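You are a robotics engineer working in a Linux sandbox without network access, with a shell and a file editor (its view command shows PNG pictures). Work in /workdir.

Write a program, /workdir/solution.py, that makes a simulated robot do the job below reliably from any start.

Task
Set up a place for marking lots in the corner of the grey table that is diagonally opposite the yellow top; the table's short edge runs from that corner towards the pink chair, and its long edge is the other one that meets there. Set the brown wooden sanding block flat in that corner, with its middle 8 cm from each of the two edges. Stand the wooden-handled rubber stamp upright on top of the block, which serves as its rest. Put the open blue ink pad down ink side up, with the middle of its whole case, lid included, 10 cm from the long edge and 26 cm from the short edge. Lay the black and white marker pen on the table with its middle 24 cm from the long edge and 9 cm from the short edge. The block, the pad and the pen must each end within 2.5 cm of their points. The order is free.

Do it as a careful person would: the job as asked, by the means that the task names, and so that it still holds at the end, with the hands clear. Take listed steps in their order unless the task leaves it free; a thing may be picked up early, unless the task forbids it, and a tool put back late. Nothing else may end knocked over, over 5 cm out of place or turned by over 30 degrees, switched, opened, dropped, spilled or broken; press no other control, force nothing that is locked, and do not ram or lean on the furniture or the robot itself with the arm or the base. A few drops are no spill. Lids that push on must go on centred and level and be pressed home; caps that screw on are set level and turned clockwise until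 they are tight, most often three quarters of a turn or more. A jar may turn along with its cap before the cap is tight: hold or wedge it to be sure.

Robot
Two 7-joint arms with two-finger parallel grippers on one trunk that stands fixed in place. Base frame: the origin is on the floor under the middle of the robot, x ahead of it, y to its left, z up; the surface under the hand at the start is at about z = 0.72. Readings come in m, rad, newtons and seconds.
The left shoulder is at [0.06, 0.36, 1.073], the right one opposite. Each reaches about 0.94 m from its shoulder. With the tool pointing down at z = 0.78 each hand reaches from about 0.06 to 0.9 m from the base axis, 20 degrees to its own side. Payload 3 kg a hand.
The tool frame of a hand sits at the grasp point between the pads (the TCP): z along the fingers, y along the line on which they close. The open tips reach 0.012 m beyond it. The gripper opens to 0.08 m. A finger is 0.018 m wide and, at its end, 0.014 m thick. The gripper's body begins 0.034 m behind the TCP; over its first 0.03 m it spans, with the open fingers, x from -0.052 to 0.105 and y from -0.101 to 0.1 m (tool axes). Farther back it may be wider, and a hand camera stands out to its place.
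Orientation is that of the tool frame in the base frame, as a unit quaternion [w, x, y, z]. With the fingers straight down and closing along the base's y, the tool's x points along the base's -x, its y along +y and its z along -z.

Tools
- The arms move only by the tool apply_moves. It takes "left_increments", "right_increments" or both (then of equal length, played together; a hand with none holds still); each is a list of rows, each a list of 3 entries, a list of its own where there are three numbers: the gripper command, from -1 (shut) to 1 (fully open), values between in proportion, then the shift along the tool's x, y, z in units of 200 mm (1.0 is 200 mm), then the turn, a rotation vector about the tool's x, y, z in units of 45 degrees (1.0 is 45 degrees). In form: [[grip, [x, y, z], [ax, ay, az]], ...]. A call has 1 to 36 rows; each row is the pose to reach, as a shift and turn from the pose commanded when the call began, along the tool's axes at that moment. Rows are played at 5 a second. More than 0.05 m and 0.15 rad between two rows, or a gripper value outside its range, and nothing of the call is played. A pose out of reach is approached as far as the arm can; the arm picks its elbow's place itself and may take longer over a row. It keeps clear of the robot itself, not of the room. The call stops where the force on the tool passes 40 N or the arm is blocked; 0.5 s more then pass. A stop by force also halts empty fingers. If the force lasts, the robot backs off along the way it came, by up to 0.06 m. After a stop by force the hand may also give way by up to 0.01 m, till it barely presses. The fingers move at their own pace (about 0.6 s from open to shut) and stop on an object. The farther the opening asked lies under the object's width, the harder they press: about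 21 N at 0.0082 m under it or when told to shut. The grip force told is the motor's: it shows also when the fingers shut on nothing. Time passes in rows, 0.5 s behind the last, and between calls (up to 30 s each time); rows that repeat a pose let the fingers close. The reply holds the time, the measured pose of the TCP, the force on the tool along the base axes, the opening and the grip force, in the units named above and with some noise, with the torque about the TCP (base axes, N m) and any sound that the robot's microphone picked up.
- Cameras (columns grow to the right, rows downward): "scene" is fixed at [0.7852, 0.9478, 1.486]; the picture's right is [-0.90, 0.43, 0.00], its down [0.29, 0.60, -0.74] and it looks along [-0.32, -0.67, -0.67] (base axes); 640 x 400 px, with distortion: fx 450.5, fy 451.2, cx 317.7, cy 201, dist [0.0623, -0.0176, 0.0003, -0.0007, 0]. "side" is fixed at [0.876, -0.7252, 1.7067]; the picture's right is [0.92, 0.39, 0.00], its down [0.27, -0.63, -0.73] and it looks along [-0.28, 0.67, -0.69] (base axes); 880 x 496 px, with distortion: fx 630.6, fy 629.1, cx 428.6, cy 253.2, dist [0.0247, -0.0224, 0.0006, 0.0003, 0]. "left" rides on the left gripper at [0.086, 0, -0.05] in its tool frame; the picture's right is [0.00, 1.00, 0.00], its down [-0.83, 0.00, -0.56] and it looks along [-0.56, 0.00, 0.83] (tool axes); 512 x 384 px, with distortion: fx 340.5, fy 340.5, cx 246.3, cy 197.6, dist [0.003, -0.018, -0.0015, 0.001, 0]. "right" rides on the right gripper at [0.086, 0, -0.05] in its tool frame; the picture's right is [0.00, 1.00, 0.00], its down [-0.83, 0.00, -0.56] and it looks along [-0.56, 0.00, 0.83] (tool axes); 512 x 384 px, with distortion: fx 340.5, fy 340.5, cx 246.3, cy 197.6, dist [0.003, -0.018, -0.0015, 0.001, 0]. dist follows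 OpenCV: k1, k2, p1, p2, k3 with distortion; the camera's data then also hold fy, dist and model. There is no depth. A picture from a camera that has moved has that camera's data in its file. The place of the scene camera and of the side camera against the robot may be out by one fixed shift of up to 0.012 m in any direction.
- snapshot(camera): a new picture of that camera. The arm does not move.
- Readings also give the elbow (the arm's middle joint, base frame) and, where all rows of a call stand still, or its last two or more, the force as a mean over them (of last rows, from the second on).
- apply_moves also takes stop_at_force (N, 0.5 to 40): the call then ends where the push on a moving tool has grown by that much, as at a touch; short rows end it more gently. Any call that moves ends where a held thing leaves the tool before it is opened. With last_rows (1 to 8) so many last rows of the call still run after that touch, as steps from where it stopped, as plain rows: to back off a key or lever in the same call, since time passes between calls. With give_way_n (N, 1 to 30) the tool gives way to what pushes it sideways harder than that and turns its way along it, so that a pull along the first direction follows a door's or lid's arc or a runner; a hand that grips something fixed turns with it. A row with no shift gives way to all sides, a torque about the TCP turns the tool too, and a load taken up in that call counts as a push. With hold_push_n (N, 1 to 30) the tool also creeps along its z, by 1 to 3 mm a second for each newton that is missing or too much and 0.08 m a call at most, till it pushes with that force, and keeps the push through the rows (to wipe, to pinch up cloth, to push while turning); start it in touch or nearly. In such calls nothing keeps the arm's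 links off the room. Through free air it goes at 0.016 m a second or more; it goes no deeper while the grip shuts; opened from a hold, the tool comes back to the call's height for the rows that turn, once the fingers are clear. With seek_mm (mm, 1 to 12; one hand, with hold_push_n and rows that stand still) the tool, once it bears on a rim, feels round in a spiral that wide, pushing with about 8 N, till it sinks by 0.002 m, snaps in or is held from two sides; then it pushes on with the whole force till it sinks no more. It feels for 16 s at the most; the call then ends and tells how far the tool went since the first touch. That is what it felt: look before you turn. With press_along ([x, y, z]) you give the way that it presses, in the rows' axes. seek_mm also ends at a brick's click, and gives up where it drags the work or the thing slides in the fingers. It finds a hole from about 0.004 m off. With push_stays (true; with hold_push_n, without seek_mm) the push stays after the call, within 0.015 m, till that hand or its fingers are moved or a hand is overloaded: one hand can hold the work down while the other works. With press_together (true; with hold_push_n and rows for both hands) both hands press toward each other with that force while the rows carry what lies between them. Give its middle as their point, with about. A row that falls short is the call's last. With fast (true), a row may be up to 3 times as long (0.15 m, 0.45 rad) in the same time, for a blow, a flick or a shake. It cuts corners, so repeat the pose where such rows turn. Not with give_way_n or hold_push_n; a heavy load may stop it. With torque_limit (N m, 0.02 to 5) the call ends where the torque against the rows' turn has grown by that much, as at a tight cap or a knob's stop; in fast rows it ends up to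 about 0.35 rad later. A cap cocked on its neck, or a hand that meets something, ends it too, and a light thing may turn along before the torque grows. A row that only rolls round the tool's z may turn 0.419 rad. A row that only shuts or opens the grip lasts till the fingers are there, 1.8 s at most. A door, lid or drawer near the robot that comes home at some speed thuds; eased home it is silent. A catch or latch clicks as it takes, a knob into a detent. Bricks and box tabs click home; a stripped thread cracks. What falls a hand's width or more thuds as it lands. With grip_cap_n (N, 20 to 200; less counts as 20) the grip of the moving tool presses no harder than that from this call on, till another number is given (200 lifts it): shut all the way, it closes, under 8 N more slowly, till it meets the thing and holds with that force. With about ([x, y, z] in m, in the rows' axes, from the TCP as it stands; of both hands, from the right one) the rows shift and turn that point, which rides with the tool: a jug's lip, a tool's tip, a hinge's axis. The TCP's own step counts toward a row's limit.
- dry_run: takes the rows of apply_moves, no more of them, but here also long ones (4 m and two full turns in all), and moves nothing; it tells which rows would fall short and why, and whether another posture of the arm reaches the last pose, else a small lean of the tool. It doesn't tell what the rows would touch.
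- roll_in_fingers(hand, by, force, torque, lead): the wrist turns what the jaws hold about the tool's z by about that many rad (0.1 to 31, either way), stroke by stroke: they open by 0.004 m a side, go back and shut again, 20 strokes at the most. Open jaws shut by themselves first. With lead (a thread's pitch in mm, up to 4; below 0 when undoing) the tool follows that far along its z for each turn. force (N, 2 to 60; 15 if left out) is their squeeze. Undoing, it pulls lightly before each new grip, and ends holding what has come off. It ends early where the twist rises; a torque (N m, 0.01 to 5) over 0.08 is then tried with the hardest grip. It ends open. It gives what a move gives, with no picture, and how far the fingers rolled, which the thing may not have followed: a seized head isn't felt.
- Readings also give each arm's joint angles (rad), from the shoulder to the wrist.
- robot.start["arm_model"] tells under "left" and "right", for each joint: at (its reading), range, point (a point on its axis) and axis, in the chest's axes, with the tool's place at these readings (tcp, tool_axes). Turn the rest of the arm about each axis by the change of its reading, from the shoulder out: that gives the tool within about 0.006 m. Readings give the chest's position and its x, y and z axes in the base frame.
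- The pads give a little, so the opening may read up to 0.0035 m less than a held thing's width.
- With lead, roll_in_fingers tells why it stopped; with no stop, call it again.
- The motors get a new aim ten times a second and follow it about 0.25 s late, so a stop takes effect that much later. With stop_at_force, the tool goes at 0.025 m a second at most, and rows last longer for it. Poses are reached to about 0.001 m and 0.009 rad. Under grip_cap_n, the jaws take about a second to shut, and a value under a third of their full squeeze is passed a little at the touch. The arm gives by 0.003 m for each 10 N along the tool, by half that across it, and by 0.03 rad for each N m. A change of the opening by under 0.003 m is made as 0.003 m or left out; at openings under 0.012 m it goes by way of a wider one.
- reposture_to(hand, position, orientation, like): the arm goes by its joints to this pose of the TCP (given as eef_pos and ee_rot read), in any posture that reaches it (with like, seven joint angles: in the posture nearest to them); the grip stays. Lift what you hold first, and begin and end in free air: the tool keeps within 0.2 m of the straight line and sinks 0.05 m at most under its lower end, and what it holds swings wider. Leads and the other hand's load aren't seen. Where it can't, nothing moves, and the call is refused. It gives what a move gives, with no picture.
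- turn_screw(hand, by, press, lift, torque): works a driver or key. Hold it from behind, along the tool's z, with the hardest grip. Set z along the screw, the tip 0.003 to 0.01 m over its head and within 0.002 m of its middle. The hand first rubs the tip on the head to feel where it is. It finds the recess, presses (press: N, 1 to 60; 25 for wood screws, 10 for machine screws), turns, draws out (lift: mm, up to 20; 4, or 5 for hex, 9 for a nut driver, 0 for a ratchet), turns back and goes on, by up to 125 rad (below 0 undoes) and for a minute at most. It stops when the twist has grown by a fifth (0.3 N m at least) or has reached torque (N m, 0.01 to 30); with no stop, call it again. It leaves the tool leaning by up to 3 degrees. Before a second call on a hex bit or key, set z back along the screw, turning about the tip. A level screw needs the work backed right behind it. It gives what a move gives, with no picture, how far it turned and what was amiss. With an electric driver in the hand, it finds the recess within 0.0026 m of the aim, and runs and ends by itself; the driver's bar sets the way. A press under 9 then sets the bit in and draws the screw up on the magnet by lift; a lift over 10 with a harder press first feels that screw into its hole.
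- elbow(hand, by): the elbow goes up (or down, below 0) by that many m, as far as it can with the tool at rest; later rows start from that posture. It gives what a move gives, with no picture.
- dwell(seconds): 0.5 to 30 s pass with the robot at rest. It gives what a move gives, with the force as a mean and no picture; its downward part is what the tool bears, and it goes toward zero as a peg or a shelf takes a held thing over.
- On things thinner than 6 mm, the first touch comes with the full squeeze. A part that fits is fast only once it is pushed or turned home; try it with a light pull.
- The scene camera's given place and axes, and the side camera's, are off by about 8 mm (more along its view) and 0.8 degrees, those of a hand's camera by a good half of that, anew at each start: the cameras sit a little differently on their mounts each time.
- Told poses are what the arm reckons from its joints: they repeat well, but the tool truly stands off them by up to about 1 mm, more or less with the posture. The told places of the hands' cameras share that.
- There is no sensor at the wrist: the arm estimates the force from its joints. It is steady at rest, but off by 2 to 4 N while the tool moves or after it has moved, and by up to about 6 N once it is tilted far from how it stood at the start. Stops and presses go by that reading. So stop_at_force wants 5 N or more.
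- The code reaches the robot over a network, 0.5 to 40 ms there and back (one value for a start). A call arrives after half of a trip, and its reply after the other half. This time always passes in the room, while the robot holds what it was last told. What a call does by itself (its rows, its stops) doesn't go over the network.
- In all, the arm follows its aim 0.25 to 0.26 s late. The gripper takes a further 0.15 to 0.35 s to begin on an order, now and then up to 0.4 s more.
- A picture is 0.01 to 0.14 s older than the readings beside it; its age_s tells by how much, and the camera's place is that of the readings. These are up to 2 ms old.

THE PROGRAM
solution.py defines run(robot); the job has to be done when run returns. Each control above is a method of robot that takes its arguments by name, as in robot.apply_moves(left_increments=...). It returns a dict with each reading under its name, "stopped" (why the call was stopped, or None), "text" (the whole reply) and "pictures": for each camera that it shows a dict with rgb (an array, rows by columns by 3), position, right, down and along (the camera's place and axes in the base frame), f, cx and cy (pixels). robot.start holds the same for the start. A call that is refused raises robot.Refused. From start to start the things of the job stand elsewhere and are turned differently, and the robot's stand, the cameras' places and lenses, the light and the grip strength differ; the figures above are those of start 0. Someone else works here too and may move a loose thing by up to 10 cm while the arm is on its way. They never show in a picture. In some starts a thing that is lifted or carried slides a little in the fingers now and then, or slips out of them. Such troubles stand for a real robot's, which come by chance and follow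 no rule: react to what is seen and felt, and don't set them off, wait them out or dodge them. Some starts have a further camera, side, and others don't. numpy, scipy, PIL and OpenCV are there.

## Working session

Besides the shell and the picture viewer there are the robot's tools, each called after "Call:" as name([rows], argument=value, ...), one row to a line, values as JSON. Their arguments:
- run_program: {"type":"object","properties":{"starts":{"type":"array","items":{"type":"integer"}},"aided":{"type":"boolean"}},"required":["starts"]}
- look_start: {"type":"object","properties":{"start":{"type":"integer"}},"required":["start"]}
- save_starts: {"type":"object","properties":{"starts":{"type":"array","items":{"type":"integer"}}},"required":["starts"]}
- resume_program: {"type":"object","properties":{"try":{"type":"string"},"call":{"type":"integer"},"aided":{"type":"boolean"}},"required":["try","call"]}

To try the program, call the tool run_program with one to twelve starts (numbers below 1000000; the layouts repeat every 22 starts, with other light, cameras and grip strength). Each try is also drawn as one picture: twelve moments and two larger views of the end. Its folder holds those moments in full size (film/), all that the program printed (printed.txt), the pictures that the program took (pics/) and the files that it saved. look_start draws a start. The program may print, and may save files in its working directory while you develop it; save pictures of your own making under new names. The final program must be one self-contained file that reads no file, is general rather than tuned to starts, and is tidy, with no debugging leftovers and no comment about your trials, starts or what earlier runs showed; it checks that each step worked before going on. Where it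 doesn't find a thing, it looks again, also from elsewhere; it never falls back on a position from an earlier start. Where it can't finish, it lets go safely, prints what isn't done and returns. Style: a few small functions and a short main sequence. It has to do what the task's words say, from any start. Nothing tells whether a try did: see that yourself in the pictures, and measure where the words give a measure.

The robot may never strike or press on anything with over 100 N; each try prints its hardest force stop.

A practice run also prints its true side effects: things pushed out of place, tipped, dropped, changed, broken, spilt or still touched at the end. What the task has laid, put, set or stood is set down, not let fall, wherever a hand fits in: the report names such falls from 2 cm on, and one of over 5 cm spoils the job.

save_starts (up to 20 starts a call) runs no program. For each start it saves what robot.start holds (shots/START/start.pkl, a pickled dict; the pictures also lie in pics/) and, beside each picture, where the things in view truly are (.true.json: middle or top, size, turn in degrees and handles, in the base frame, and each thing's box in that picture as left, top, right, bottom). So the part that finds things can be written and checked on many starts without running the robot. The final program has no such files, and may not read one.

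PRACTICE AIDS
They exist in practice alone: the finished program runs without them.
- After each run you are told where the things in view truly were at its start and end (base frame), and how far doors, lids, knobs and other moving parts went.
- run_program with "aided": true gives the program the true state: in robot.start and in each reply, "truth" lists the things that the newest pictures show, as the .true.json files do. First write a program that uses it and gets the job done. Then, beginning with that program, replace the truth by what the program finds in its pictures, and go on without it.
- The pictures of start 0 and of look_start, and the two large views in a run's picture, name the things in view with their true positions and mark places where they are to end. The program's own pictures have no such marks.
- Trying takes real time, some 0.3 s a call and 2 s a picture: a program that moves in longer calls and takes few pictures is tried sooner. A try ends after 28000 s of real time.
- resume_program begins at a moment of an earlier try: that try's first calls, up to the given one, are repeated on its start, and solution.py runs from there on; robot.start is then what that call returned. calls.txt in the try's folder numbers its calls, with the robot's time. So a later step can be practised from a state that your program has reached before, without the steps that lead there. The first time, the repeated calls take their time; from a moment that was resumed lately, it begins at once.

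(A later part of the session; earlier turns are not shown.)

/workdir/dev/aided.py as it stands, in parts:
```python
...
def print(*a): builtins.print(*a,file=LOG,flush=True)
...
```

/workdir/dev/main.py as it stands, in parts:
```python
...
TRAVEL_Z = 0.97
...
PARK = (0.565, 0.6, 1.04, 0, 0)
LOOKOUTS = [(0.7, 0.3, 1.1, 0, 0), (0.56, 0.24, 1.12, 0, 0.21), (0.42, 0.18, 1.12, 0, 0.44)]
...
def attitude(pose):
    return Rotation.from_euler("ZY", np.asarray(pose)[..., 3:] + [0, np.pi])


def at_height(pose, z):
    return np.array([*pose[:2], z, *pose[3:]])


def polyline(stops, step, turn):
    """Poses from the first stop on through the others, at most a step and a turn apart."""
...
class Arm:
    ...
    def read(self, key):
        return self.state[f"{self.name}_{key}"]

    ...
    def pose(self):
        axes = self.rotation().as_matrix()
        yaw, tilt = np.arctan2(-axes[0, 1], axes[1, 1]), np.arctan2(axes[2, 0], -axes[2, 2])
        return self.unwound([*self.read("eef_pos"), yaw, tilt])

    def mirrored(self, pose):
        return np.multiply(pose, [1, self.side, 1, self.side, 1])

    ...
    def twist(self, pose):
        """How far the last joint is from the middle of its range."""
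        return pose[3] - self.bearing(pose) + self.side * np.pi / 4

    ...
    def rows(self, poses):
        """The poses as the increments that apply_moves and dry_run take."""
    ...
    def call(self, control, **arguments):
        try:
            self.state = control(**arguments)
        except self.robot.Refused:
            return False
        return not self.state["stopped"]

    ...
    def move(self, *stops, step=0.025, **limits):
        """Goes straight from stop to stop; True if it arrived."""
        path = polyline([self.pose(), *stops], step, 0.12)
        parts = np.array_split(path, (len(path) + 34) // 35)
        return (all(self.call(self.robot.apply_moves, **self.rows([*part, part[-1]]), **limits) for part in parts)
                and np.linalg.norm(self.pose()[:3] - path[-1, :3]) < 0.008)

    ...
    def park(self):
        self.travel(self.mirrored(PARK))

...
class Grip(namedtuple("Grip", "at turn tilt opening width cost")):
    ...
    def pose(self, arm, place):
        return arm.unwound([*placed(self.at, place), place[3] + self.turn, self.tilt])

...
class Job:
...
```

Call:
run_program(starts=[100,101,102,103,104,105,106,107,108,109,110])

```text
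start 100: the program ran to its end; ended at 307 s after 167 calls; force stops 0; side effects: none; picture: runs/024_start100/film.png
truly, at the start (base frame, m): sanding block middle [0.916, 0.363, 0.735], turned 170.0 degrees; work table top [0.932, 0.115, 0.72], turned 135.0 degrees; ink pad middle [0.562, 0.173, 0.728], turned 135.0 degrees; marker pen middle [0.607, -0.184, 0.729], turned 135.0 degrees; rubber stamp middle [0.652, -0.136, 0.759], turned -59.0 degrees; lot card middle [0.636, -0.332, 0.72], turned -135.0 degrees; kitchen scale tare button middle [0.699, -0.021, 0.739], slid to -0.0 (shut 0.0, open 0.002); cord lock middle [0.718, -0.392, 0.73], turned -119.0 degrees; red cord lock plunger middle [0.736, -0.368, 0.73], slid to -0.0 (shut 0.0, open 0.003); cord lock middle [0.743, -0.365, 0.73], turned -157.0 degrees
truly, at the end (base frame, m): sanding block middle [0.357, -0.056, 0.735], turned 135.0 degrees; work table top [0.932, 0.115, 0.72], turned 135.0 degrees; ink pad middle [0.499, 0.059, 0.728], turned 135.0 degrees; marker pen middle [0.477, -0.159, 0.729], turned 135.0 degrees; rubber stamp middle [0.359, -0.055, 0.789], turned -48.0 degrees; cord lock middle [0.737, -0.459, 0.73], turned -36.0 degrees; white cord lock plunger middle [0.743, -0.463, 0.73], slid to -0.0 (shut 0.0, open 0.003); green cord lock plunger middle [0.719, -0.436, 0.73], slid to -0.0 (shut 0.0, open 0.003); cord lock middle [0.715, -0.429, 0.73], turned -65.0 degrees; cord lock middle [0.773, -0.467, 0.73], turned -2.0 degrees; cord lock middle [0.753, -0.436, 0.73], turned -25.0 degrees; white cord lock plunger middle [0.714, -0.399, 0.73], slid to -0.0 (shut 0.0, open 0.003); green cord lock plunger middle [0.742, -0.414, 0.73], slid to -0.0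 (shut 0.0, open 0.003); cord lock middle [0.718, -0.392, 0.73], turned -119.0 degrees; cord lock middle [0.741, -0.407, 0.73], turned -83.0 degrees; green cord lock plunger middle [0.765, -0.42, 0.73], slid to -0.0 (shut 0.0, open 0.003)
truly, parts that move: kitchen scale tare button slides from 0 (shut) to 2 (open) mm: -0 at the start, -0 to -0 on the way, -0 at the end; red cord lock plunger slides from 0 (shut) to 3 (open) mm: -0 at the start, -0 to -0 on the way, -0 at the end; white cord lock plunger slides from 0 (shut) to 3 (open) mm: -0 at the start, -0 to -0 on the way, -0 at the end; green cord lock plunger slides from 0 (shut) to 3 (open) mm: -0 at the start, -0 to -0 on the way, -0 at the end
Done: all four things are in their places.

start 101: the program ran to its end; ended at 354 s after 192 calls; force stops 0; side effects: none; picture: runs/024_start101/film.png
truly, at the start (base frame, m): sanding block middle [0.902, 0.291, 0.735], turned 170.0 degrees; work table top [0.896, 0.08, 0.72], turned 135.0 degrees; ink pad middle [0.566, 0.065, 0.728], turned 135.0 degrees; marker pen middle [0.658, -0.161, 0.729], turned 135.0 degrees; rubber stamp middle [0.59, -0.214, 0.759], turned -72.0 degrees; lot card middle [0.601, -0.368, 0.72], turned -135.0 degrees; kitchen scale tare button middle [0.664, -0.056, 0.739], slid to -0.0 (shut 0.0, open 0.002); red cord lock plunger middle [0.701, -0.404, 0.73], slid to -0.0 (shut 0.0, open 0.003); cord lock middle [0.708, -0.401, 0.73], turned -157.0 degrees; cord lock middle [0.682, -0.428, 0.73], turned -119.0 degrees; white cord lock plunger middle [0.679, -0.434, 0.73], slid to -0.0 (shut 0.0, open 0.003); red cord lock plunger middle [0.737, -0.396, 0.73], slid to -0.0 (shut 0.0, open 0.003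); cord lock middle [0.744, -0.396, 0.73], turned 176.0 degrees; white cord lock plunger middle [0.723, -0.423, 0.73], slid to -0.0 (shut 0.0, open 0.003); cord lock middle [0.706, -0.442, 0.73], turned -83.0 degrees; cord lock middle [0.73, -0.422, 0.73], turned -176.0 degrees
truly, at the end (base frame, m): sanding block middle [0.321, -0.091, 0.735], turned 135.0 degrees; work table top [0.896, 0.08, 0.72], turned 135.0 degrees; ink pad middle [0.461, 0.024, 0.728], turned 135.0 degrees; marker pen middle [0.44, -0.194, 0.729], turned 136.0 degrees; rubber stamp middle [0.323, -0.089, 0.789], turned -47.0 degrees; cord lock middle [0.702, -0.494, 0.73], turned -36.0 degrees; green cord lock plunger middle [0.683, -0.471, 0.73], slid to -0.0 (shut 0.0, open 0.003); white cord lock plunger middle [0.708, -0.498, 0.73], slid to -0.0 (shut 0.0, open 0.003); cord lock middle [0.68, -0.464, 0.73], turned -65.0 degrees; cord lock middle [0.738, -0.503, 0.73], turned -2.0 degrees; cord lock middle [0.717, -0.472, 0.73], turned -25.0 degrees; white cord lock plunger middle [0.679, -0.434, 0.73], slid to -0.0 (shut 0.0, open 0.003); green cord lock plunger middle [0.707, -0.449, 0.73], slid to -0.0 (shut 0.0, open 0.003); cord lock middle [0.682, -0.428, 0.73], turned -119.0 degrees; cord lock middle [0.706, -0.442, 0.73], turned -83.0 degrees; green cord lock plunger middle [0.729, -0.456, 0.73], slid to -0.0 (shut 0.0, open 0.003)
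truly, parts that move: kitchen scale tare button slides from 0 (shut) to 2 (open) mm: -0 at the start, -0 to -0 on the way, -0 at the end; red cord lock plunger slides from 0 (shut) to 3 (open) mm: -0 at the start, -0 to -0 on the way, -0 at the end; white cord lock plunger slides from 0 (shut) to 3 (open) mm: -0 at the start, -0 to -0 on the way, -0 at the end; green cord lock plunger slides from 0 (shut) to 3 (open) mm: -0 at the start, -0 to -0 on the way, -0 at the end
Done: all four things are in their places.

start 102: the program ran to its end; ended at 299 s after 160 calls; force stops 0; side effects: none; picture: runs/024_start102/film.png
truly, at the start (base frame, m): sanding block middle [0.905, 0.366, 0.735], turned 170.0 degrees; work table top [0.967, 0.08, 0.72], turned 135.0 degrees; ink pad middle [0.622, 0.09, 0.728], turned 135.0 degrees; marker pen middle [0.68, -0.186, 0.729], turned 135.0 degrees; rubber stamp middle [0.609, -0.059, 0.759], turned -127.0 degrees; lot card middle [0.672, -0.368, 0.72], turned -135.0 degrees; red cord lock plunger middle [0.772, -0.404, 0.73], slid to -0.0 (shut 0.0, open 0.003); cord lock middle [0.753, -0.428, 0.73], turned -119.0 degrees; cord lock middle [0.778, -0.401, 0.73], turned -157.0 degrees; white cord lock plunger middle [0.75, -0.434, 0.73], slid to -0.0 (shut 0.0, open 0.003); red cord lock plunger middle [0.808, -0.396, 0.73], slid to -0.0 (shut 0.0, open 0.003); white cord lock plunger middle [0.794, -0.423, 0.73], slid to -0.0 (shut 0.0, open 0.003); cord lock middle [0.776, -0.442, 0.73], turned -83.0 degrees; cord lock middle [0.751, -0.464, 0.73], turned -65.0 degrees; cord lock middle [0.815, -0.396, 0.73], turned 176.0 degrees; cord lock middle [0.801, -0.422, 0.73], turned -176.0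 degrees
truly, at the end (base frame, m): sanding block middle [0.389, -0.093, 0.735], turned 134.0 degrees; work table top [0.967, 0.08, 0.72], turned 135.0 degrees; ink pad middle [0.531, 0.021, 0.728], turned 136.0 degrees; marker pen middle [0.51, -0.195, 0.729], turned 135.0 degrees; rubber stamp middle [0.385, -0.093, 0.789], turned -43.0 degrees; cord lock middle [0.751, -0.464, 0.73], turned -65.0 degrees; cord lock middle [0.773, -0.494, 0.73], turned -36.0 degrees; white cord lock plunger middle [0.75, -0.434, 0.73], slid to -0.0 (shut 0.0, open 0.003); cord lock middle [0.753, -0.428, 0.73], turned -119.0 degrees; cord lock middle [0.788, -0.472, 0.73], turned -25.0 degrees; green cord lock plunger middle [0.777, -0.449, 0.73], slid to -0.0 (shut 0.0, open 0.003); cord lock middle [0.809, -0.503, 0.73], turned -2.0 degrees; cord lock middle [0.776, -0.442, 0.73], turned -83.0 degrees; lot card middle [0.672, -0.368, 0.72], turned -135.0 degrees; green cord lock plunger middle [0.8, -0.456, 0.73], slid to -0.0 (shut 0.0, open 0.003); sample dish middle [0.803, -0.449, 0.739], turned 135.0 degrees
truly, parts that move: red cord lock plunger slides from 0 (shut) to 3 (open) mm: -0 at the start, -0 to -0 on the way, -0 at the end; white cord lock plunger slides from 0 (shut) to 3 (open) mm: -0 at the start, -0 to -0 on the way, -0 at the end; green cord lock plunger slides from 0 (shut) to 3 (open) mm: -0 at the start, -0 to -0 on the way, -0 at the end; kitchen scale tare button slides from 0 (shut) to 2 (open) mm: -0 at the start, -0 to -0 on the way, -0 at the end
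Done: all four things are in their places.

start 103: the program ran to its end; ended at 294 s after 159 calls; force stops 0; side effects: none; picture: runs/024_start103/film.png
truly, at the start (base frame, m): sanding block middle [0.831, 0.349, 0.735], turned 170.0 degrees; work table top [1.002, 0.115, 0.72], turned 135.0 degrees; ink pad middle [0.79, 0.188, 0.728], turned 135.0 degrees; marker pen middle [0.6, -0.127, 0.729], turned 135.0 degrees; rubber stamp middle [0.686, 0.001, 0.759], turned -68.0 degrees; lot card middle [0.707, -0.332, 0.72], turned -135.0 degrees; kitchen scale tare button middle [0.77, -0.021, 0.739], slid to -0.0 (shut 0.0, open 0.002)
truly, at the end (base frame, m): sanding block middle [0.427, -0.056, 0.735], turned 135.0 degrees; work table top [1.002, 0.115, 0.72], turned 135.0 degrees; ink pad middle [0.569, 0.059, 0.728], turned 135.0 degrees; marker pen middle [0.545, -0.16, 0.729], turned 135.0 degrees; rubber stamp middle [0.424, -0.059, 0.789], turned -48.0 degrees; cord lock middle [0.786, -0.429, 0.73], turned -65.0 degrees; cord lock middle [0.808, -0.459, 0.73], turned -36.0 degrees; white cord lock plunger middle [0.785, -0.399, 0.73], slid to -0.0 (shut 0.0, open 0.003); cord lock middle [0.788, -0.392, 0.73], turned -119.0 degrees; cord lock middle [0.823, -0.436, 0.73], turned -25.0 degrees; cord lock middle [0.844, -0.467, 0.73], turned -2.0 degrees; green cord lock plunger middle [0.813, -0.414, 0.73], slid to -0.0 (shut 0.0, open 0.003); lot card middle [0.707, -0.332, 0.72], turned -135.0 degrees; cord lock middle [0.812, -0.407, 0.73], turned -83.0 degrees; green cord lock plunger middle [0.835, -0.42, 0.73], slid to -0.0 (shut 0.0, open 0.003); sample dish middle [0.838, -0.414, 0.739], turned 135.0 degrees
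truly, parts that move: kitchen scale tare button slides from 0 (shut) to 2 (open) mm: -0 at the start, -0 to -0 on the way, -0 at the end; red cord lock plunger slides from 0 (shut) to 3 (open) mm: -0 at the start, -0 to -0 on the way, -0 at the end; white cord lock plunger slides from 0 (shut) to 3 (open) mm: -0 at the start, -0 to -0 on the way, -0 at the end; green cord lock plunger slides from 0 (shut) to 3 (open) mm: -0 at the start, -0 to -0 on the way, -0 at the end
Done: all four things are in their places.

start 104: the program ran to its end; ended at 301 s after 159 calls; force stops 0; side effects: none; picture: runs/024_start104/film.png
truly, at the start (base frame, m): sanding block middle [0.923, 0.397, 0.735], turned 170.0 degrees; work table top [0.932, 0.115, 0.72], turned 135.0 degrees; ink pad middle [0.575, 0.189, 0.728], turned 135.0 degrees; marker pen middle [0.445, -0.031, 0.729], turned 135.0 degrees; rubber stamp middle [0.712, -0.224, 0.759], turned 137.0 degrees; kitchen scale tare button middle [0.699, -0.021, 0.739], slid to -0.0 (shut 0.0, open 0.002); kitchen scale middle [0.799, -0.042, 0.729], turned -135.0 degrees; lot card middle [0.636, -0.332, 0.72], turned -135.0 degrees; red cord lock plunger middle [0.736, -0.368, 0.73], slid to -0.0 (shut 0.0, open 0.003); cord lock middle [0.743, -0.365, 0.73], turned -157.0 degrees; red cord lock plunger middle [0.772, -0.361, 0.73], slid to -0.0 (shut 0.0, open 0.003); cord lock middle [0.78, -0.361, 0.73], turned 176.0 degrees; cord lock middle [0.718, -0.392, 0.73], turned -119.0 degrees; white cord lock plunger middle [0.714, -0.399, 0.73], slid to -0.0 (shut 0.0, open 0.003); white cord lock plunger middle [0.758, -0.387, 0.73], slid to -0.0 (shut 0.0, open 0.003); lid middle [0.948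, -0.233, 0.779], turned 135.0 degrees
truly, at the end (base frame, m): sanding block middle [0.354, -0.06, 0.735], turned -135.0 degrees; work table top [0.932, 0.115, 0.72], turned 135.0 degrees; ink pad middle [0.495, 0.056, 0.728], turned 135.0 degrees; marker pen middle [0.477, -0.162, 0.729], turned 135.0 degrees; rubber stamp middle [0.354, -0.063, 0.789], turned -133.0 degrees; cord lock middle [0.737, -0.459, 0.73], turned -36.0 degrees; white cord lock plunger middle [0.743, -0.463, 0.73], slid to -0.0 (shut 0.0, open 0.003); green cord lock plunger middle [0.719, -0.436, 0.73], slid to -0.0 (shut 0.0, open 0.003); cord lock middle [0.715, -0.429, 0.73], turned -65.0 degrees; cord lock middle [0.773, -0.467, 0.73], turned -2.0 degrees; cord lock middle [0.753, -0.436, 0.73], turned -25.0 degrees; white cord lock plunger middle [0.714, -0.399, 0.73], slid to -0.0 (shut 0.0, open 0.003); green cord lock plunger middle [0.742, -0.414, 0.73], slid to -0.0 (shut 0.0, open 0.003); cord lock middle [0.718, -0.392, 0.73], turned -119.0 degrees; cord lock middle [0.741, -0.407, 0.73], turned -83.0 degrees; green cord lock plunger middle [0.765, -0.42, 0.73], slid to -0.0 (shut 0.0, open 0.003)
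truly, parts that move: kitchen scale tare button slides from 0 (shut) to 2 (open) mm: -0 at the start, -0 to -0 on the way, -0 at the end; red cord lock plunger slides from 0 (shut) to 3 (open) mm: -0 at the start, -0 to -0 on the way, -0 at the end; white cord lock plunger slides from 0 (shut) to 3 (open) mm: -0 at the start, -0 to -0 on the way, -0 at the end; green cord lock plunger slides from 0 (shut) to 3 (open) mm: -0 at the start, -0 to -0 on the way, -0 at the end
Done: all four things are in their places.

start 105: the program ran to its end; ended at 311 s after 169 calls; force stops 0; side effects: none; picture: runs/024_start105/film.png
truly, at the start (base frame, m): sanding block middle [0.87, 0.371, 0.735], turned 170.0 degrees; work table top [1.002, 0.115, 0.72], turned 135.0 degrees; ink pad middle [0.678, 0.153, 0.728], turned 135.0 degrees; marker pen middle [0.724, -0.171, 0.729], turned 135.0 degrees; rubber stamp middle [0.626, -0.244, 0.759], turned -121.0 degrees; kitchen scale tare button middle [0.77, -0.021, 0.739], slid to -0.0 (shut 0.0, open 0.002); lot card middle [0.707, -0.332, 0.72], turned -135.0 degrees; kitchen scale middle [0.87, -0.042, 0.729], turned -135.0 degrees
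truly, at the end (base frame, m): sanding block middle [0.43, -0.059, 0.735], turned 135.0 degrees; work table top [1.002, 0.115, 0.72], turned 135.0 degrees; ink pad middle [0.569, 0.056, 0.728], turned 135.0 degrees; marker pen middle [0.547, -0.162, 0.729], turned 135.0 degrees; rubber stamp middle [0.43, -0.063, 0.789], turned -45.0 degrees; cord lock middle [0.786, -0.429, 0.73], turned -65.0 degrees; cord lock middle [0.808, -0.459, 0.73], turned -36.0 degrees; white cord lock plunger middle [0.785, -0.399, 0.73], slid to -0.0 (shut 0.0, open 0.003); cord lock middle [0.788, -0.392, 0.73], turned -119.0 degrees; cord lock middle [0.823, -0.436, 0.73], turned -25.0 degrees; cord lock middle [0.844, -0.467, 0.73], turned -2.0 degrees; green cord lock plunger middle [0.813, -0.414, 0.73], slid to -0.0 (shut 0.0, open 0.003); cord lock middle [0.812, -0.407, 0.73], turned -83.0 degrees; lot card middle [0.707, -0.332, 0.72], turned -135.0 degrees; green cord lock plunger middle [0.835, -0.42, 0.73], slid to -0.0 (shut 0.0, open 0.003)
truly, parts that move: kitchen scale tare button slides from 0 (shut) to 2 (open) mm: -0 at the start, -0 to -0 on the way, -0 at the end; red cord lock plunger slides from 0 (shut) to 3 (open) mm: -0 at the start, -0 to -0 on the way, -0 at the end; white cord lock plunger slides from 0 (shut) to 3 (open) mm: -0 at the start, -0 to -0 on the way, -0 at the end; green cord lock plunger slides from 0 (shut) to 3 (open) mm: -0 at the start, -0 to -0 on the way, -0 at the end
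Done: all four things are in their places.

start 106: the program ran to its end; ended at 345 s after 192 calls; force stops 0; side effects: none; picture: runs/024_start106/film.png
truly, at the start (base frame, m): sanding block middle [0.863, 0.258, 0.735], turned 170.0 degrees; work table top [0.932, 0.115, 0.72], turned 135.0 degrees; ink pad middle [0.594, 0.228, 0.728], turned 135.0 degrees; marker pen middle [0.757, -0.164, 0.729], turned 135.0 degrees; rubber stamp middle [0.597, -0.069, 0.759], turned -104.0 degrees; lot card middle [0.636, -0.332, 0.72], turned -135.0 degrees; red cord lock plunger middle [0.736, -0.368, 0.73], slid to -0.0 (shut 0.0, open 0.003); cord lock middle [0.718, -0.392, 0.73], turned -119.0 degrees; cord lock middle [0.743, -0.365, 0.73], turned -157.0 degrees; white cord lock plunger middle [0.714, -0.399, 0.73], slid to -0.0 (shut 0.0, open 0.003); red cord lock plunger middle [0.772, -0.361, 0.73], slid to -0.0 (shut 0.0, open 0.003); cord lock middle [0.741, -0.407, 0.73], turned -83.0 degrees; white cord lock plunger middle [0.758, -0.387, 0.73], slid to -0.0 (shut 0.0, open 0.003); cord lock middle [0.715, -0.429, 0.73], turned -65.0 degrees; cord lock middle [0.78, -0.361, 0.73], turned 176.0 degrees; green cord lock plunger middle [0.742, -0.414, 0.73], slid to -0.0 (shut 0.0, open 0.003)
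truly, at the end (base frame, m): sanding block middle [0.355, -0.055, 0.735], turned 135.0 degrees; work table top [0.932, 0.115, 0.72], turned 135.0 degrees; ink pad middle [0.497, 0.055, 0.728], turned 135.0 degrees; marker pen middle [0.476, -0.16, 0.729], turned 135.0 degrees; rubber stamp middle [0.355, -0.057, 0.789], turned -46.0 degrees; cord lock middle [0.737, -0.459, 0.73], turned -36.0 degrees; white cord lock plunger middle [0.743, -0.463, 0.73], slid to -0.0 (shut 0.0, open 0.003); green cord lock plunger middle [0.719, -0.436, 0.73], slid to -0.0 (shut 0.0, open 0.003); cord lock middle [0.715, -0.429, 0.73], turned -65.0 degrees; cord lock middle [0.773, -0.467, 0.73], turned -2.0 degrees; cord lock middle [0.753, -0.436, 0.73], turned -25.0 degrees; white cord lock plunger middle [0.714, -0.399, 0.73], slid to -0.0 (shut 0.0, open 0.003); green cord lock plunger middle [0.742, -0.414, 0.73], slid to -0.0 (shut 0.0, open 0.003); cord lock middle [0.718, -0.392, 0.73], turned -119.0 degrees; cord lock middle [0.741, -0.407, 0.73], turned -83.0 degrees; green cord lock plunger middle [0.765, -0.42, 0.73], slid to -0.0 (shut 0.0, open 0.003)
truly, parts that move: red cord lock plunger slides from 0 (shut) to 3 (open) mm: -0 at the start, -0 to -0 on the way, -0 at the end; white cord lock plunger slides from 0 (shut) to 3 (open) mm: -0 at the start, -0 to -0 on the way, -0 at the end; green cord lock plunger slides from 0 (shut) to 3 (open) mm: -0 at the start, -0 to -0 on the way, -0 at the end; kitchen scale tare button slides from 0 (shut) to 2 (open) mm: -0 at the start, -0 to -0 on the way, -0 at the end
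Done: all four things are in their places.

start 107: the program ran to its end; ended at 172 s after 185 calls; force stops 0; side effects: none; picture: runs/024_start107/film.png
truly, at the start (base frame, m): sanding block middle [0.367, 0.425, 0.735], turned -145.0 degrees; work table top [0.578, 0.24, 0.72], turned 180.0 degrees; ink pad middle [0.26, -0.031, 0.728], turned 180.0 degrees; marker pen middle [0.535, -0.189, 0.729], turned 180.0 degrees; rubber stamp middle [0.619, -0.299, 0.759], turned 86.0 degrees; kitchen scale middle [0.595, 0.035, 0.729], turned -90.0 degrees; kitchen scale tare button middle [0.509, -0.02, 0.739], slid to -0.0 (shut 0.0, open 0.002); lot card middle [0.685, -0.285, 0.72], turned -90.0 degrees; metal scoop middle [0.825, 0.115, 0.741], turned -176.0 degrees; lid middle [0.835, 0.005, 0.779], turned 180.0 degrees; sample box middle [0.835, 0.005, 0.75], turned 180.0 degrees; cord lock middle [0.785, -0.27, 0.73], turned -74.0 degrees; cord lock middle [0.784, -0.233, 0.73], turned -112.0 degrees; test drawcord middle [0.82, -0.077, 0.721]; storage box middle [0.693, 0.495, 0.788], turned -174.0 degrees; red cord lock plunger middle [0.801, -0.209, 0.73], slid to -0.0 (shut 0.0, open 0.003)
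truly, at the end (base frame, m): sanding block middle [0.29, -0.286, 0.735], turned 179.0 degrees; work table top [0.578, 0.24, 0.72], turned 180.0 degrees; ink pad middle [0.26, -0.031, 0.728], turned 180.0 degrees; marker pen middle [0.448, -0.274, 0.729], turned 180.0 degrees; rubber stamp middle [0.619, -0.299, 0.759], turned 86.0 degrees; kitchen scale tare button middle [0.509, -0.02, 0.739], slid to -0.0 (shut 0.0, open 0.002); lot card middle [0.685, -0.285, 0.72], turned -90.0 degrees; kitchen scale middle [0.595, 0.035, 0.729], turned -90.0 degrees
truly, parts that move: kitchen scale tare button slides from 0 (shut) to 2 (open) mm: -0 at the start, -0 to -0 on the way, -0 at the end; red cord lock plunger slides from 0 (shut) to 3 (open) mm: -0 at the start, -0 to -0 on the way, -0 at the end; white cord lock plunger slides from 0 (shut) to 3 (open) mm: -0 at the start, -0 to -0 on the way, -0 at the end; green cord lock plunger slides from 0 (shut) to 3 (open) mm: -0 at the start, -0 to -0 on the way, -0 at the end
Not done: the block was not found.
Not done: the pad is not in its place.
Not done: the stamp is not in its place.

start 108: the program ran to its end; ended at 308 s after 160 calls; force stops 0; side effects: none; picture: runs/024_start108/film.png
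truly, at the start (base frame, m): sanding block middle [0.926, 0.344, 0.735], turned 170.0 degrees; work table top [0.932, 0.115, 0.72], turned 135.0 degrees; ink pad middle [0.824, 0.182, 0.728], turned 135.0 degrees; marker pen middle [0.629, 0.107, 0.729], turned 135.0 degrees; rubber stamp middle [0.632, -0.216, 0.759], turned 73.0 degrees; lot card middle [0.636, -0.332, 0.72], turned -135.0 degrees; kitchen scale tare button middle [0.699, -0.021, 0.739], slid to -0.0 (shut 0.0, open 0.002); red cord lock plunger middle [0.736, -0.368, 0.73], slid to -0.0 (shut 0.0, open 0.003); cord lock middle [0.743, -0.365, 0.73], turned -157.0 degrees; cord lock middle [0.718, -0.392, 0.73], turned -119.0 degrees; white cord lock plunger middle [0.714, -0.399, 0.73], slid to -0.0 (shut 0.0, open 0.003); red cord lock plunger middle [0.773, -0.361, 0.73], slid to -0.0 (shut 0.0, open 0.003); cord lock middle [0.78, -0.361, 0.73], turned 176.0 degrees; white cord lock plunger middle [0.758, -0.387, 0.73], slid to -0.0 (shut 0.0, open 0.003); cord lock middle [0.741, -0.407, 0.73], turned -83.0 degrees; cord lock middle [0.715, -0.429, 0.73], turned -65.0 degrees
truly, at the end (base frame, m): sanding block middle [0.357, -0.055, 0.735], turned -135.0 degrees; work table top [0.932, 0.115, 0.72], turned 135.0 degrees; ink pad middle [0.499, 0.058, 0.728], turned 135.0 degrees; marker pen middle [0.477, -0.159, 0.729], turned 135.0 degrees; rubber stamp middle [0.357, -0.057, 0.789], turned 53.0 degrees; cord lock middle [0.737, -0.459, 0.73], turned -36.0 degrees; green cord lock plunger middle [0.719, -0.436, 0.73], slid to -0.0 (shut 0.0, open 0.003); cord lock middle [0.715, -0.429, 0.73], turned -65.0 degrees; cord lock middle [0.773, -0.467, 0.73], turned -2.0 degrees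; cord lock middle [0.753, -0.436, 0.73], turned -25.0 degrees; white cord lock plunger middle [0.714, -0.399, 0.73], slid to -0.0 (shut 0.0, open 0.003); green cord lock plunger middle [0.742, -0.414, 0.73], slid to -0.0 (shut 0.0, open 0.003); cord lock middle [0.718, -0.392, 0.73], turned -119.0 degrees; cord lock middle [0.741, -0.407, 0.73], turned -83.0 degrees; green cord lock plunger middle [0.765, -0.42, 0.73], slid to -0.0 (shut 0.0, open 0.003); sample dish middle [0.767, -0.414, 0.739], turned 135.0 degrees
truly, parts that move: kitchen scale tare button slides from 0 (shut) to 2 (open) mm: -0 at the start, -0 to -0 on the way, -0 at the end; red cord lock plunger slides from 0 (shut) to 3 (open) mm: -0 at the start, -0 to -0 on the way, -0 at the end; white cord lock plunger slides from 0 (shut) to 3 (open) mm: -0 at the start, -0 to -0 on the way, -0 at the end; green cord lock plunger slides from 0 (shut) to 3 (open) mm: -0 at the start, -0 to -0 on the way, -0 at the end
Done: all four things are in their places.

start 109: the program ran to its end; ended at 340 s after 185 calls; force stops 0; side effects: none; picture: runs/024_start109/film.png
truly, at the start (base frame, m): sanding block middle [0.851, 0.332, 0.735], turned 170.0 degrees; work table top [0.967, 0.15, 0.72], turned 135.0 degrees; ink pad middle [0.704, 0.201, 0.728], turned 135.0 degrees; marker pen middle [0.476, -0.153, 0.729], turned 135.0 degrees; rubber stamp middle [0.654, -0.026, 0.759], turned -26.0 degrees; lot card middle [0.672, -0.297, 0.72], turned -135.0 degrees; cord lock middle [0.753, -0.357, 0.73], turned -119.0 degrees; red cord lock plunger middle [0.772, -0.333, 0.73], slid to -0.0 (shut 0.0, open 0.003); white cord lock plunger middle [0.75, -0.363,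 0.73], slid to -0.0 (shut 0.0, open 0.003); cord lock middle [0.778, -0.33, 0.73], turned -157.0 degrees; cord lock middle [0.751, -0.394, 0.73], turned -65.0 degrees; cord lock middle [0.776, -0.371, 0.73], turned -83.0 degrees; red cord lock plunger middle [0.808, -0.325, 0.73], slid to -0.0 (shut 0.0, open 0.003); white cord lock plunger middle [0.794, -0.352, 0.73], slid to -0.0 (shut 0.0, open 0.003); green cord lock plunger middle [0.754, -0.4, 0.73], slid to -0.0 (shut 0.0, open 0.003); green cord lock plunger middle [0.777, -0.379, 0.73], slid to -0.0 (shut 0.0, open 0.003)
truly, at the end (base frame, m): sanding block middle [0.389, -0.02, 0.735], turned 135.0 degrees; work table top [0.967, 0.15, 0.72], turned 135.0 degrees; ink pad middle [0.529, 0.094, 0.728], turned 135.0 degrees; marker pen middle [0.51, -0.123, 0.729], turned 135.0 degrees; rubber stamp middle [0.389, -0.02, 0.789], turned -45.0 degrees; cord lock middle [0.773, -0.423, 0.73], turned -36.0 degrees; green cord lock plunger middle [0.754, -0.4, 0.73], slid to -0.0 (shut 0.0, open 0.003); cord lock middle [0.751, -0.394, 0.73], turned -65.0 degrees; cord lock middle [0.809, -0.432, 0.73], turned -2.0 degrees; cord lock middle [0.788, -0.401, 0.73], turned -25.0 degrees; white cord lock plunger middle [0.75, -0.363, 0.73], slid to -0.0 (shut 0.0, open 0.003); green cord lock plunger middle [0.777, -0.379, 0.73], slid to -0.0 (shut 0.0, open 0.003); cord lock middle [0.753, -0.357, 0.73], turned -119.0 degrees; cord lock middle [0.776, -0.371, 0.73], turned -83.0 degrees; green cord lock plunger middle [0.8, -0.385, 0.73], slid to -0.0 (shut 0.0, open 0.003); sample dish middle [0.803, -0.378, 0.739], turned 135.0 degrees
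truly, parts that move: red cord lock plunger slides from 0 (shut) to 3 (open) mm: -0 at the start, -0 to -0 on the way, -0 at the end; white cord lock plunger slides from 0 (shut) to 3 (open) mm: -0 at the start, -0 to -0 on the way, -0 at the end; green cord lock plunger slides from 0 (shut) to 3 (open) mm: -0 at the start, -0 to -0 on the way, -0 at the end; kitchen scale tare button slides from 0 (shut) to 2 (open) mm: -0 at the start, -0 to -0 on the way, -0 at the end
Done: all four things are in their places.

start 110: the program ran to its end; ended at 350 s after 190 calls; force stops 0; side effects: none; picture: runs/024_start110/film.png
truly, at the start (base frame, m): sanding block middle [0.837, 0.437, 0.735], turned 170.0 degrees; work table top [0.967, 0.15, 0.72], turned 135.0 degrees; ink pad middle [0.684, 0.098, 0.728], turned 135.0 degrees; marker pen middle [0.503, -0.238, 0.729], turned 135.0 degrees; rubber stamp middle [0.66, -0.146, 0.759], turned -138.0 degrees; lot card middle [0.672, -0.297, 0.72], turned -135.0 degrees; kitchen scale tare button middle [0.735, 0.015, 0.739], slid to -0.0 (shut 0.0, open 0.002); cord lock middle [0.753, -0.357, 0.73], turned -119.0 degrees; red cord lock plunger middle [0.772, -0.333, 0.73], slid to -0.0 (shut 0.0, open 0.003); cord lock middle [0.778, -0.33, 0.73], turned -157.0 degrees; cord lock middle [0.751, -0.394, 0.73], turned -65.0 degrees
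truly, at the end (base frame, m): sanding block middle [0.39, -0.024, 0.735], turned 135.0 degrees; work table top [0.967, 0.15, 0.72], turned 135.0 degrees; ink pad middle [0.532, 0.092, 0.728], turned 135.0 degrees; marker pen middle [0.509, -0.125, 0.729], turned 135.0 degrees; rubber stamp middle [0.39, -0.025, 0.789], turned -44.0 degrees; cord lock middle [0.773, -0.423, 0.73], turned -36.0 degrees; green cord lock plunger middle [0.754, -0.4, 0.73], slid to -0.0 (shut 0.0, open 0.003); cord lock middle [0.751, -0.394, 0.73], turned -65.0 degrees; cord lock middle [0.809, -0.432, 0.73], turned -2.0 degrees; cord lock middle [0.788, -0.401, 0.73], turned -25.0 degrees; white cord lock plunger middle [0.75, -0.363, 0.73], slid to -0.0 (shut 0.0, open 0.003); green cord lock plunger middle [0.777, -0.379, 0.73], slid to -0.0 (shut 0.0, open 0.003); cord lock middle [0.753, -0.357, 0.73], turned -119.0 degrees; cord lock middle [0.776, -0.371, 0.73], turned -83.0 degrees; green cord lock plunger middle [0.8, -0.385, 0.73], slid to -0.0 (shut 0.0, open 0.003); sample dish middle [0.803, -0.378, 0.739], turned 135.0 degrees
truly, parts that move: kitchen scale tare button slides from 0 (shut) to 2 (open) mm: -0 at the start, -0 to -0 on the way, -0 at the end; red cord lock plunger slides from 0 (shut) to 3 (open) mm: -0 at the start, -0 to -0 on the way, -0 at the end; white cord lock plunger slides from 0 (shut) to 3 (open) mm: -0 at the start, -0 to -0 on the way, -0 at the end; green cord lock plunger slides from 0 (shut) to 3 (open) mm: -0 at the start, -0 to -0 on the way, -0 at the end
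Done: all four things are in their places.
```

```bash
cd /workdir && cut -c1-220 runs/024_start107/calls.txt | sed -n 55,190p; ls runs/024_start107/pics | head -80
```

```text
55 92.2 s apply_moves
56 92.3 s snapshot
57 101.6 s apply_moves
58 101.7 s snapshot
59 106.3 s apply_moves
60 106.3 s snapshot
61 110.8 s apply_moves
62 112.2 s apply_moves
63 113.6 s apply_moves
64 118.7 s apply_moves
65 124.9 s apply_moves
66 125.8 s apply_moves
67 129.1 s apply_moves
68 130.5 s apply_moves
69 132.0 s apply_moves
70 133.7 s apply_moves
71 134.4 s apply_moves
72 135.1 s apply_moves
73 135.9 s apply_moves
74 136.6 s apply_moves
75 137.5 s apply_moves
76 139.0 s reposture_to
77 139.0 s snapshot
78 140.2 s reposture_to
79 140.2 s snapshot
80 142.1 s reposture_to
81 142.1 s snapshot
82 144.7 s reposture_to
83 146.3 s apply_moves
84 147.0 s apply_moves
85 147.8 s apply_moves
86 148.5 s apply_moves
87 149.2 s apply_moves
88 149.9 s apply_moves
89 150.8 s apply_moves
90 152.1 s reposture_to
91 152.1 s snapshot
92 154.0 s apply_moves
93 154.8 s apply_moves
94 155.6 s apply_moves
95 156.3 s apply_moves
96 158.5 s reposture_to
97 158.5 s dry_run
98 160.6 s apply_moves
99 161.4 s apply_moves
100 162.2 s reposture_to
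101 162.2 s dry_run
102 163.0 s apply_moves
103 163.7 s apply_moves
104 164.6 s reposture_to
105 164.6 s dry_run
106 165.5 s apply_moves
107 166.2 s apply_moves
108 167.4 s reposture_to
109 167.4 s dry_run
110 168.2 s apply_moves
111 169.0 s apply_moves
112 169.7 s reposture_to
113 169.8 s dry_run
114 172.0 s reposture_to
115 172.0 s dry_run
000_left.json
000_left.png
000_right.json
000_right.png
000_scene.json
000_scene.png
000_side.json
000_side.png
007_left.json
007_left.png
010_left.json
010_left.png
012_left.json
012_left.png
017_right.json
017_right.png
020_right.json
020_right.png
022_right.json
022_right.png
028_right.json
028_right.png
031_right.json
031_right.png
033_right.json
033_right.png
049_left.json
049_left.png
052_left.json
052_left.png
054_left.json
054_left.png
059_right.json
059_right.png
061_right.json
061_right.png
063_right.json
063_right.png
070_left.json
070_left.png
073_left.json
073_left.png
075_left.json
075_left.png
096_right.json
096_right.png
098_right.json
098_right.png
101_right.json
101_right.png
118_right.json
118_right.png
```

View /workdir/runs/024_start107/film.png

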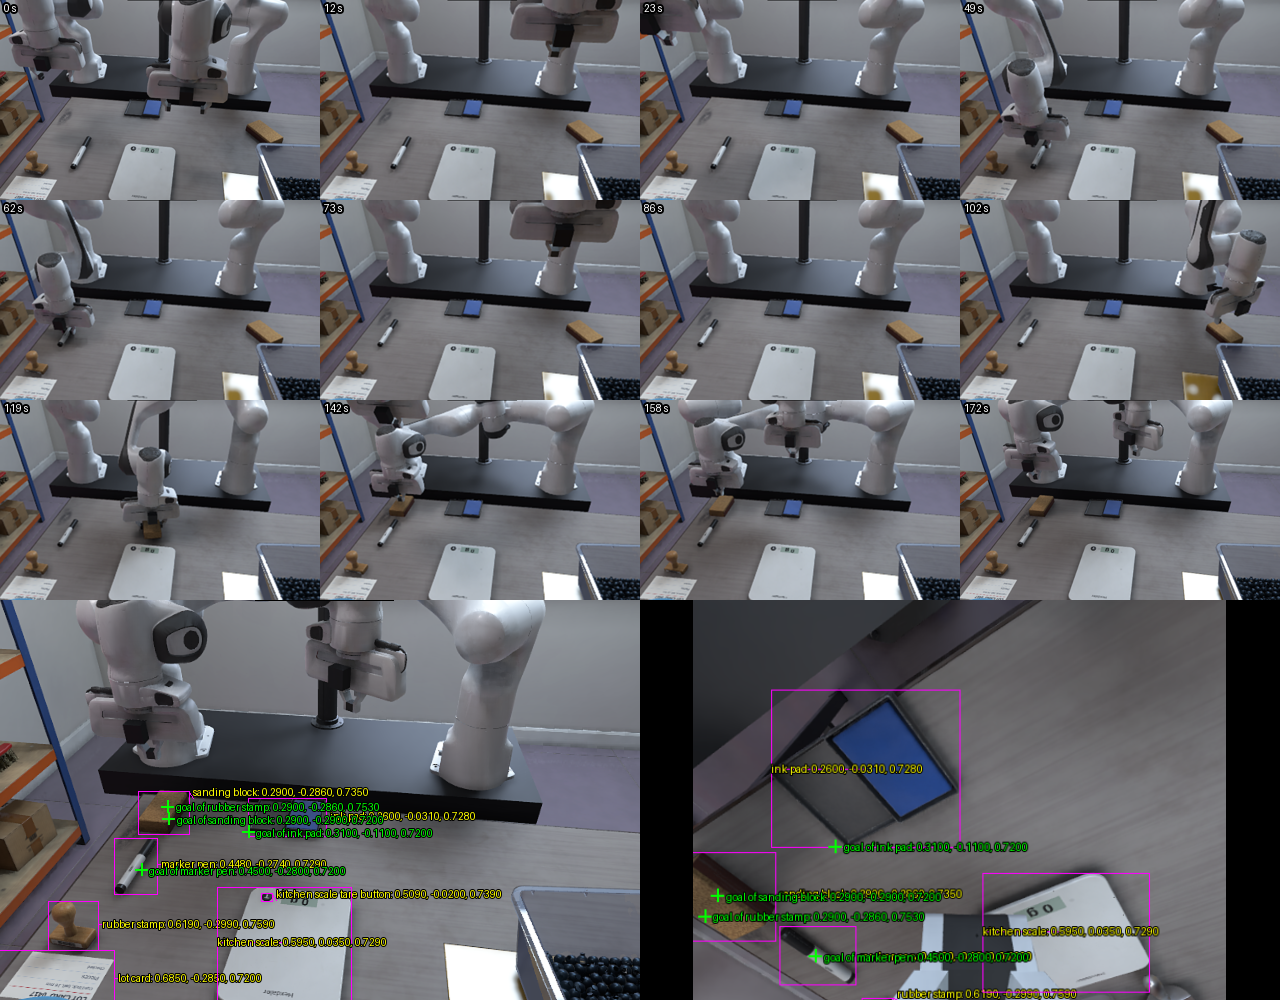

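```bash
cd /workdir && sed -n 1,5p runs/024_start107/calls.txt; sed -n 64,75p runs/024_start107/calls.txt; cat > solution.py <<'EOF'
import runpy, numpy as np
EOF
cat dev/main.py > solution.py; cat >> solution.py <<'EOF'


def run(robot):
    job = Job(robot)
    L, R = job.arms
    print(robot.start["text"])
    print(L.pose(), R.pose())
    def sw(arm, pose, like=True):
        bearing = arm.bearing(pose)
        elbow_up = [-arm.side * bearing, 0.3, 0, 1.8, 0, 1.0, arm.side * (pose[3] - bearing)]
        try:
            arm.state = robot.reposture_to(hand=arm.name, position=pose[:3].tolist(), orientation=np.roll(attitude(pose).as_quat(), 1).tolist(), **({"like": elbow_up} if like else {}))
            print("ok", arm.name, pose, arm.read("joint angles"), arm.state["stopped"])
        except robot.Refused as e:
            print("refused", arm.name, pose, e)
    sw(L, L.mirrored(PARK))
    sw(L, L.mirrored(LOOKOUTS[1]))
    sw(L, L.mirrored(LOOKOUTS[1]), False)
    for p in (LOOKOUTS[1], PARK):
        print(robot.dry_run(**L.rows(polyline([L.pose(), L.mirrored(p)], 0.1, 0.5))))
EOF
grep -l "" runs/*_start19/log.txt runs/*_start41/log.txt; for f in runs/*_start19/log.txt runs/*_start41/log.txt; do echo $f; grep -E "^take|carry|!!" $f; done 2>/dev/null | tail -40
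```

```text
1 1.0 s apply_moves
2 3.7 s reposture_to
3 5.3 s reposture_to
4 7.5 s apply_moves
5 9.9 s reposture_to
64 118.7 s apply_moves
65 124.9 s apply_moves
66 125.8 s apply_moves
67 129.1 s apply_moves
68 130.5 s apply_moves
69 132.0 s apply_moves
70 133.7 s apply_moves
71 134.4 s apply_moves
72 135.1 s apply_moves
73 135.9 s apply_moves
74 136.6 s apply_moves
75 137.5 s apply_moves
runs/008_start19/log.txt
runs/009_start19/log.txt
runs/017_start19/log.txt
runs/018_start19/log.txt
runs/022_start41/log.txt
runs/008_start19/log.txt
runs/009_start19/log.txt
runs/017_start19/log.txt
take block left [0.    0.    0.017] tilt 0.0 [ 0.37  0.43  0.97  0.61 -0.  ] 31.3
  carry to [ 0.289 -0.289  0.737 -0.004  0.   ] n 37 lift 0.040
  !! refused left [0.565, 0.6, 1.04] it found no way there; nothing moved
take pad left [ 0.    -0.035  0.017] tilt 0.0 [ 0.26  0.01  0.97  0.02 -0.  ] 108.4
  !! take failed
take pad left [ 0.    -0.035  0.017] tilt 0.0 [ 0.31 -0.02  0.97  0.03  0.  ] 149.5
  carry to [ 0.31  -0.074  0.737 -0.004  0.   ] n 5 lift 0.016
  !! stopped left [ 0.31  -0.074  0.753 -0.008 -0.006] 0.0653 stopped in row 5 (left hand): the held thing left the tool; the commanded pose is now the measured one 165.7
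  shut 0.0 !! EMPTY 167.1
take pad left [ 0.    -0.035  0.017] tilt 0.0 [ 0.31 -0.06  0.97  0.02  0.  ] 200.7
  carry to [ 0.31  -0.074  0.737 -0.004  0.   ] n 3 lift 0.016
take pen right [0.005 0.    0.014] tilt 0.0 [ 0.53 -0.19  0.97  0.01 -0.  ] 254.3
  carry to [ 0.444 -0.279  0.734 -0.004  0.   ] n 7 lift 0.016
take stamp right [0.004 0.002 0.047] tilt 15.0 [ 0.61 -0.3   0.97 -1.12  0.26] 306.1
  carry to [ 0.285 -0.296  0.797  0.521  0.262] n 17 lift 0.046
runs/018_start19/log.txt
take pen right [0.005 0.    0.014] tilt 0.0 [ 0.53 -0.19  0.97  0.    0.  ] 32.9
  carry to [ 0.447 -0.279  0.734 -0.     0.   ] n 8 lift 0.016
take block left [0.    0.    0.017] tilt 0.0 [0.37 0.43 0.97 0.61 0.  ] 87.2
  carry to [ 0.292 -0.289  0.737  0.     0.   ] n 37 lift 0.016
take pad left [ 0.    -0.035  0.017] tilt 0.0 [ 0.26  0.01  0.97  0.01 -0.  ] 152.0
  carry to [ 0.312 -0.074  0.737  0.     0.   ] n 6 lift 0.016
take stamp right [0.002 0.004 0.047] tilt 15.0 [ 0.61 -0.3   0.97 -0.63  0.26] 205.6
  carry to [ 0.297 -0.297  0.797  1.043  0.262] n 22 lift 0.046
runs/022_start41/log.txt
take pen right [0.005 0.    0.014] tilt 0.0 [ 0.53 -0.19  0.97  0.01 -0.  ] 31.8
  carry to [ 0.448 -0.281  0.734  0.004  0.   ] n 8 lift 0.016
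take block left [0.    0.    0.017] tilt 0.0 [ 0.36  0.42  0.97  0.62 -0.  ] 85.0
  carry to [ 0.293 -0.291  0.737  0.004  0.   ] n 37 lift 0.016
take pad left [ 0.    -0.035  0.017] tilt 0.0 [ 0.26 -0.    0.97  0.02 -0.  ] 147.7
  carry to [ 0.312 -0.076  0.737  0.004  0.   ] n 6 lift 0.016
take stamp right [-0.004 -0.002  0.047] tilt 15.0 [ 0.62 -0.3   0.97 -1.09  0.26] 200.5
  carry to [ 0.293 -0.299  0.797  0.52   0.262] n 22 lift 0.046
```

Call:
resume_program(try="runs/024_start107", call=69)

```text
start 107: the program ran to its end; ended at 140 s after 5 calls; force stops 0; side effects: none; picture: runs/025_start107/film.png
truly, at the start (base frame, m): sanding block middle [0.367, 0.425, 0.735], turned -145.0 degrees; work table top [0.578, 0.24, 0.72], turned 180.0 degrees; ink pad middle [0.26, -0.031, 0.728], turned 180.0 degrees; marker pen middle [0.535, -0.189, 0.729], turned 180.0 degrees; rubber stamp middle [0.619, -0.299, 0.759], turned 86.0 degrees; kitchen scale middle [0.595, 0.035, 0.729], turned -90.0 degrees; kitchen scale tare button middle [0.509, -0.02, 0.739], slid to -0.0 (shut 0.0, open 0.002); lot card middle [0.685, -0.285, 0.72], turned -90.0 degrees; metal scoop middle [0.825, 0.115, 0.741], turned -176.0 degrees; lid middle [0.835, 0.005, 0.779], turned 180.0 degrees; sample box middle [0.835, 0.005, 0.75], turned 180.0 degrees; cord lock middle [0.785, -0.27, 0.73], turned -74.0 degrees; cord lock middle [0.784, -0.233, 0.73], turned -112.0 degrees; test drawcord middle [0.82, -0.077, 0.721]; storage box middle [0.693, 0.495, 0.788], turned -174.0 degrees; red cord lock plunger middle [0.801, -0.209, 0.73], slid to -0.0 (shut 0.0, open 0.003)
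truly, at the end (base frame, m): sanding block middle [0.242, -0.239, 0.735], turned 171.0 degrees; work table top [0.578, 0.24, 0.72], turned 180.0 degrees; ink pad middle [0.26, -0.031, 0.728], turned 180.0 degrees; marker pen middle [0.448, -0.274, 0.729], turned 180.0 degrees; rubber stamp middle [0.619, -0.299, 0.759], turned 86.0 degrees; kitchen scale middle [0.595, 0.035, 0.729], turned -90.0 degrees; storage box middle [0.693, 0.495, 0.788], turned -174.0 degrees
truly, parts that move: kitchen scale tare button slides from 0 (shut) to 2 (open) mm: -0 at the start, -0 to -0 on the way, -0 at the end; red cord lock plunger slides from 0 (shut) to 3 (open) mm: -0 at the start, -0 to -0 on the way, -0 at the end; white cord lock plunger slides from 0 (shut) to 3 (open) mm: -0 at the start, -0 to -0 on the way, -0 at the end
clock: 132.0
left_eef_pos: [0.2902, -0.2859, 0.7731]
left_ee_rot: [0.002, 0.002, 1.0, 0.0]
left_wrist_force: [-0.1, 0.1, 0.5]
left_torque: [-0.04, 0.07, -0.18]
left_grip_width: 0.0799
left_gripper_force: 0.0
left_joint angles: [-0.988, -1.679, 1.676, 1.522, 1.672, 1.459, 0.616]
left_elbow: [-0.0441, 0.0531, 1.0301]
left hand out of reach, approached as far as the arm can: row 2 (row 2: the arm would meet the other arm; short by 0.012 m and 0.0 rad)
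right_eef_pos: [0.5656, -0.6003, 1.0396]
right_ee_rot: [-0.001, 0.002, 1.0, 0.001]
right_wrist_force: [1.1, 0.7, -0.3]
right_torque: [0.1, 0.2, -0.08]
right_grip_width: 0.0
right_gripper_force: 27.0
right_joint angles: [-0.377, 0.068, -0.068, 2.066, 0.005, 1.011, -0.445]
right_elbow: [0.1538, -0.403, 1.3829]
left joints allow a turn about the tool's z of: [4.189, -0.175]
chest position: [-0.0001, -0.0001, 1.0731]
chest axes: [[1.0, 0.0, 0.0], [0.0, 1.0, 0.0], [0.0, 0.0, 1.0]]
[ 0.2902     -0.2859      0.7731     -0.00399998 -0.00399998] [ 0.5656     -0.6003      1.0396     -0.00400199  0.00200399]
ok left [0.565 0.6   1.04  0.    0.   ] [-0.595, 0.065, 0.155, 2.072, -0.017, 1.005, -0.431] None
ok left [0.56 0.24 1.12 0.   0.21] [-0.22, -0.007, 0.438, 1.915, 0.051, 1.436, 0.204] None
ok left [0.56 0.24 1.12 0.   0.21] [-0.222, -0.009, 0.436, 1.916, 0.052, 1.438, 0.202] None
{'stopped': None, 'text': 'every row is in reach', 'every row is in reach': '', 'pictures': {}}
{'stopped': None, 'text': 'every row is in reach', 'every row is in reach': '', 'pictures': {}}
```

```bash
cd /workdir && cat dev/main.py > solution.py; cat >> solution.py <<'EOF'


def run(robot):
    job = Job(robot)
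    L, R = job.arms
    def show(tag):
        t = L.state["text"]
        print(tag, L.pose().round(3), "tw %.2f" % L.twist(L.pose()), L.read("joint angles"), L.read("elbow"), L.state["stopped"], [l for l in t.splitlines() if "reach" in l or "allow" in l])
    print([ (j["range"]) for j in robot.start["arm_model"]["left"]["joints"]] if "arm_model" in robot.start and "joints" in robot.start["arm_model"]["left"] else robot.start.get("arm_model", {}).get("left"))
    show("start")
    L.call(robot.elbow, hand="left", by=0.4); show("elbow"); print(L.state["text"])
    print(L.move(at_height(L.pose(), TRAVEL_Z))); show("rise")
    L.park(); show("park")
EOF
```

```text
(no output)
```

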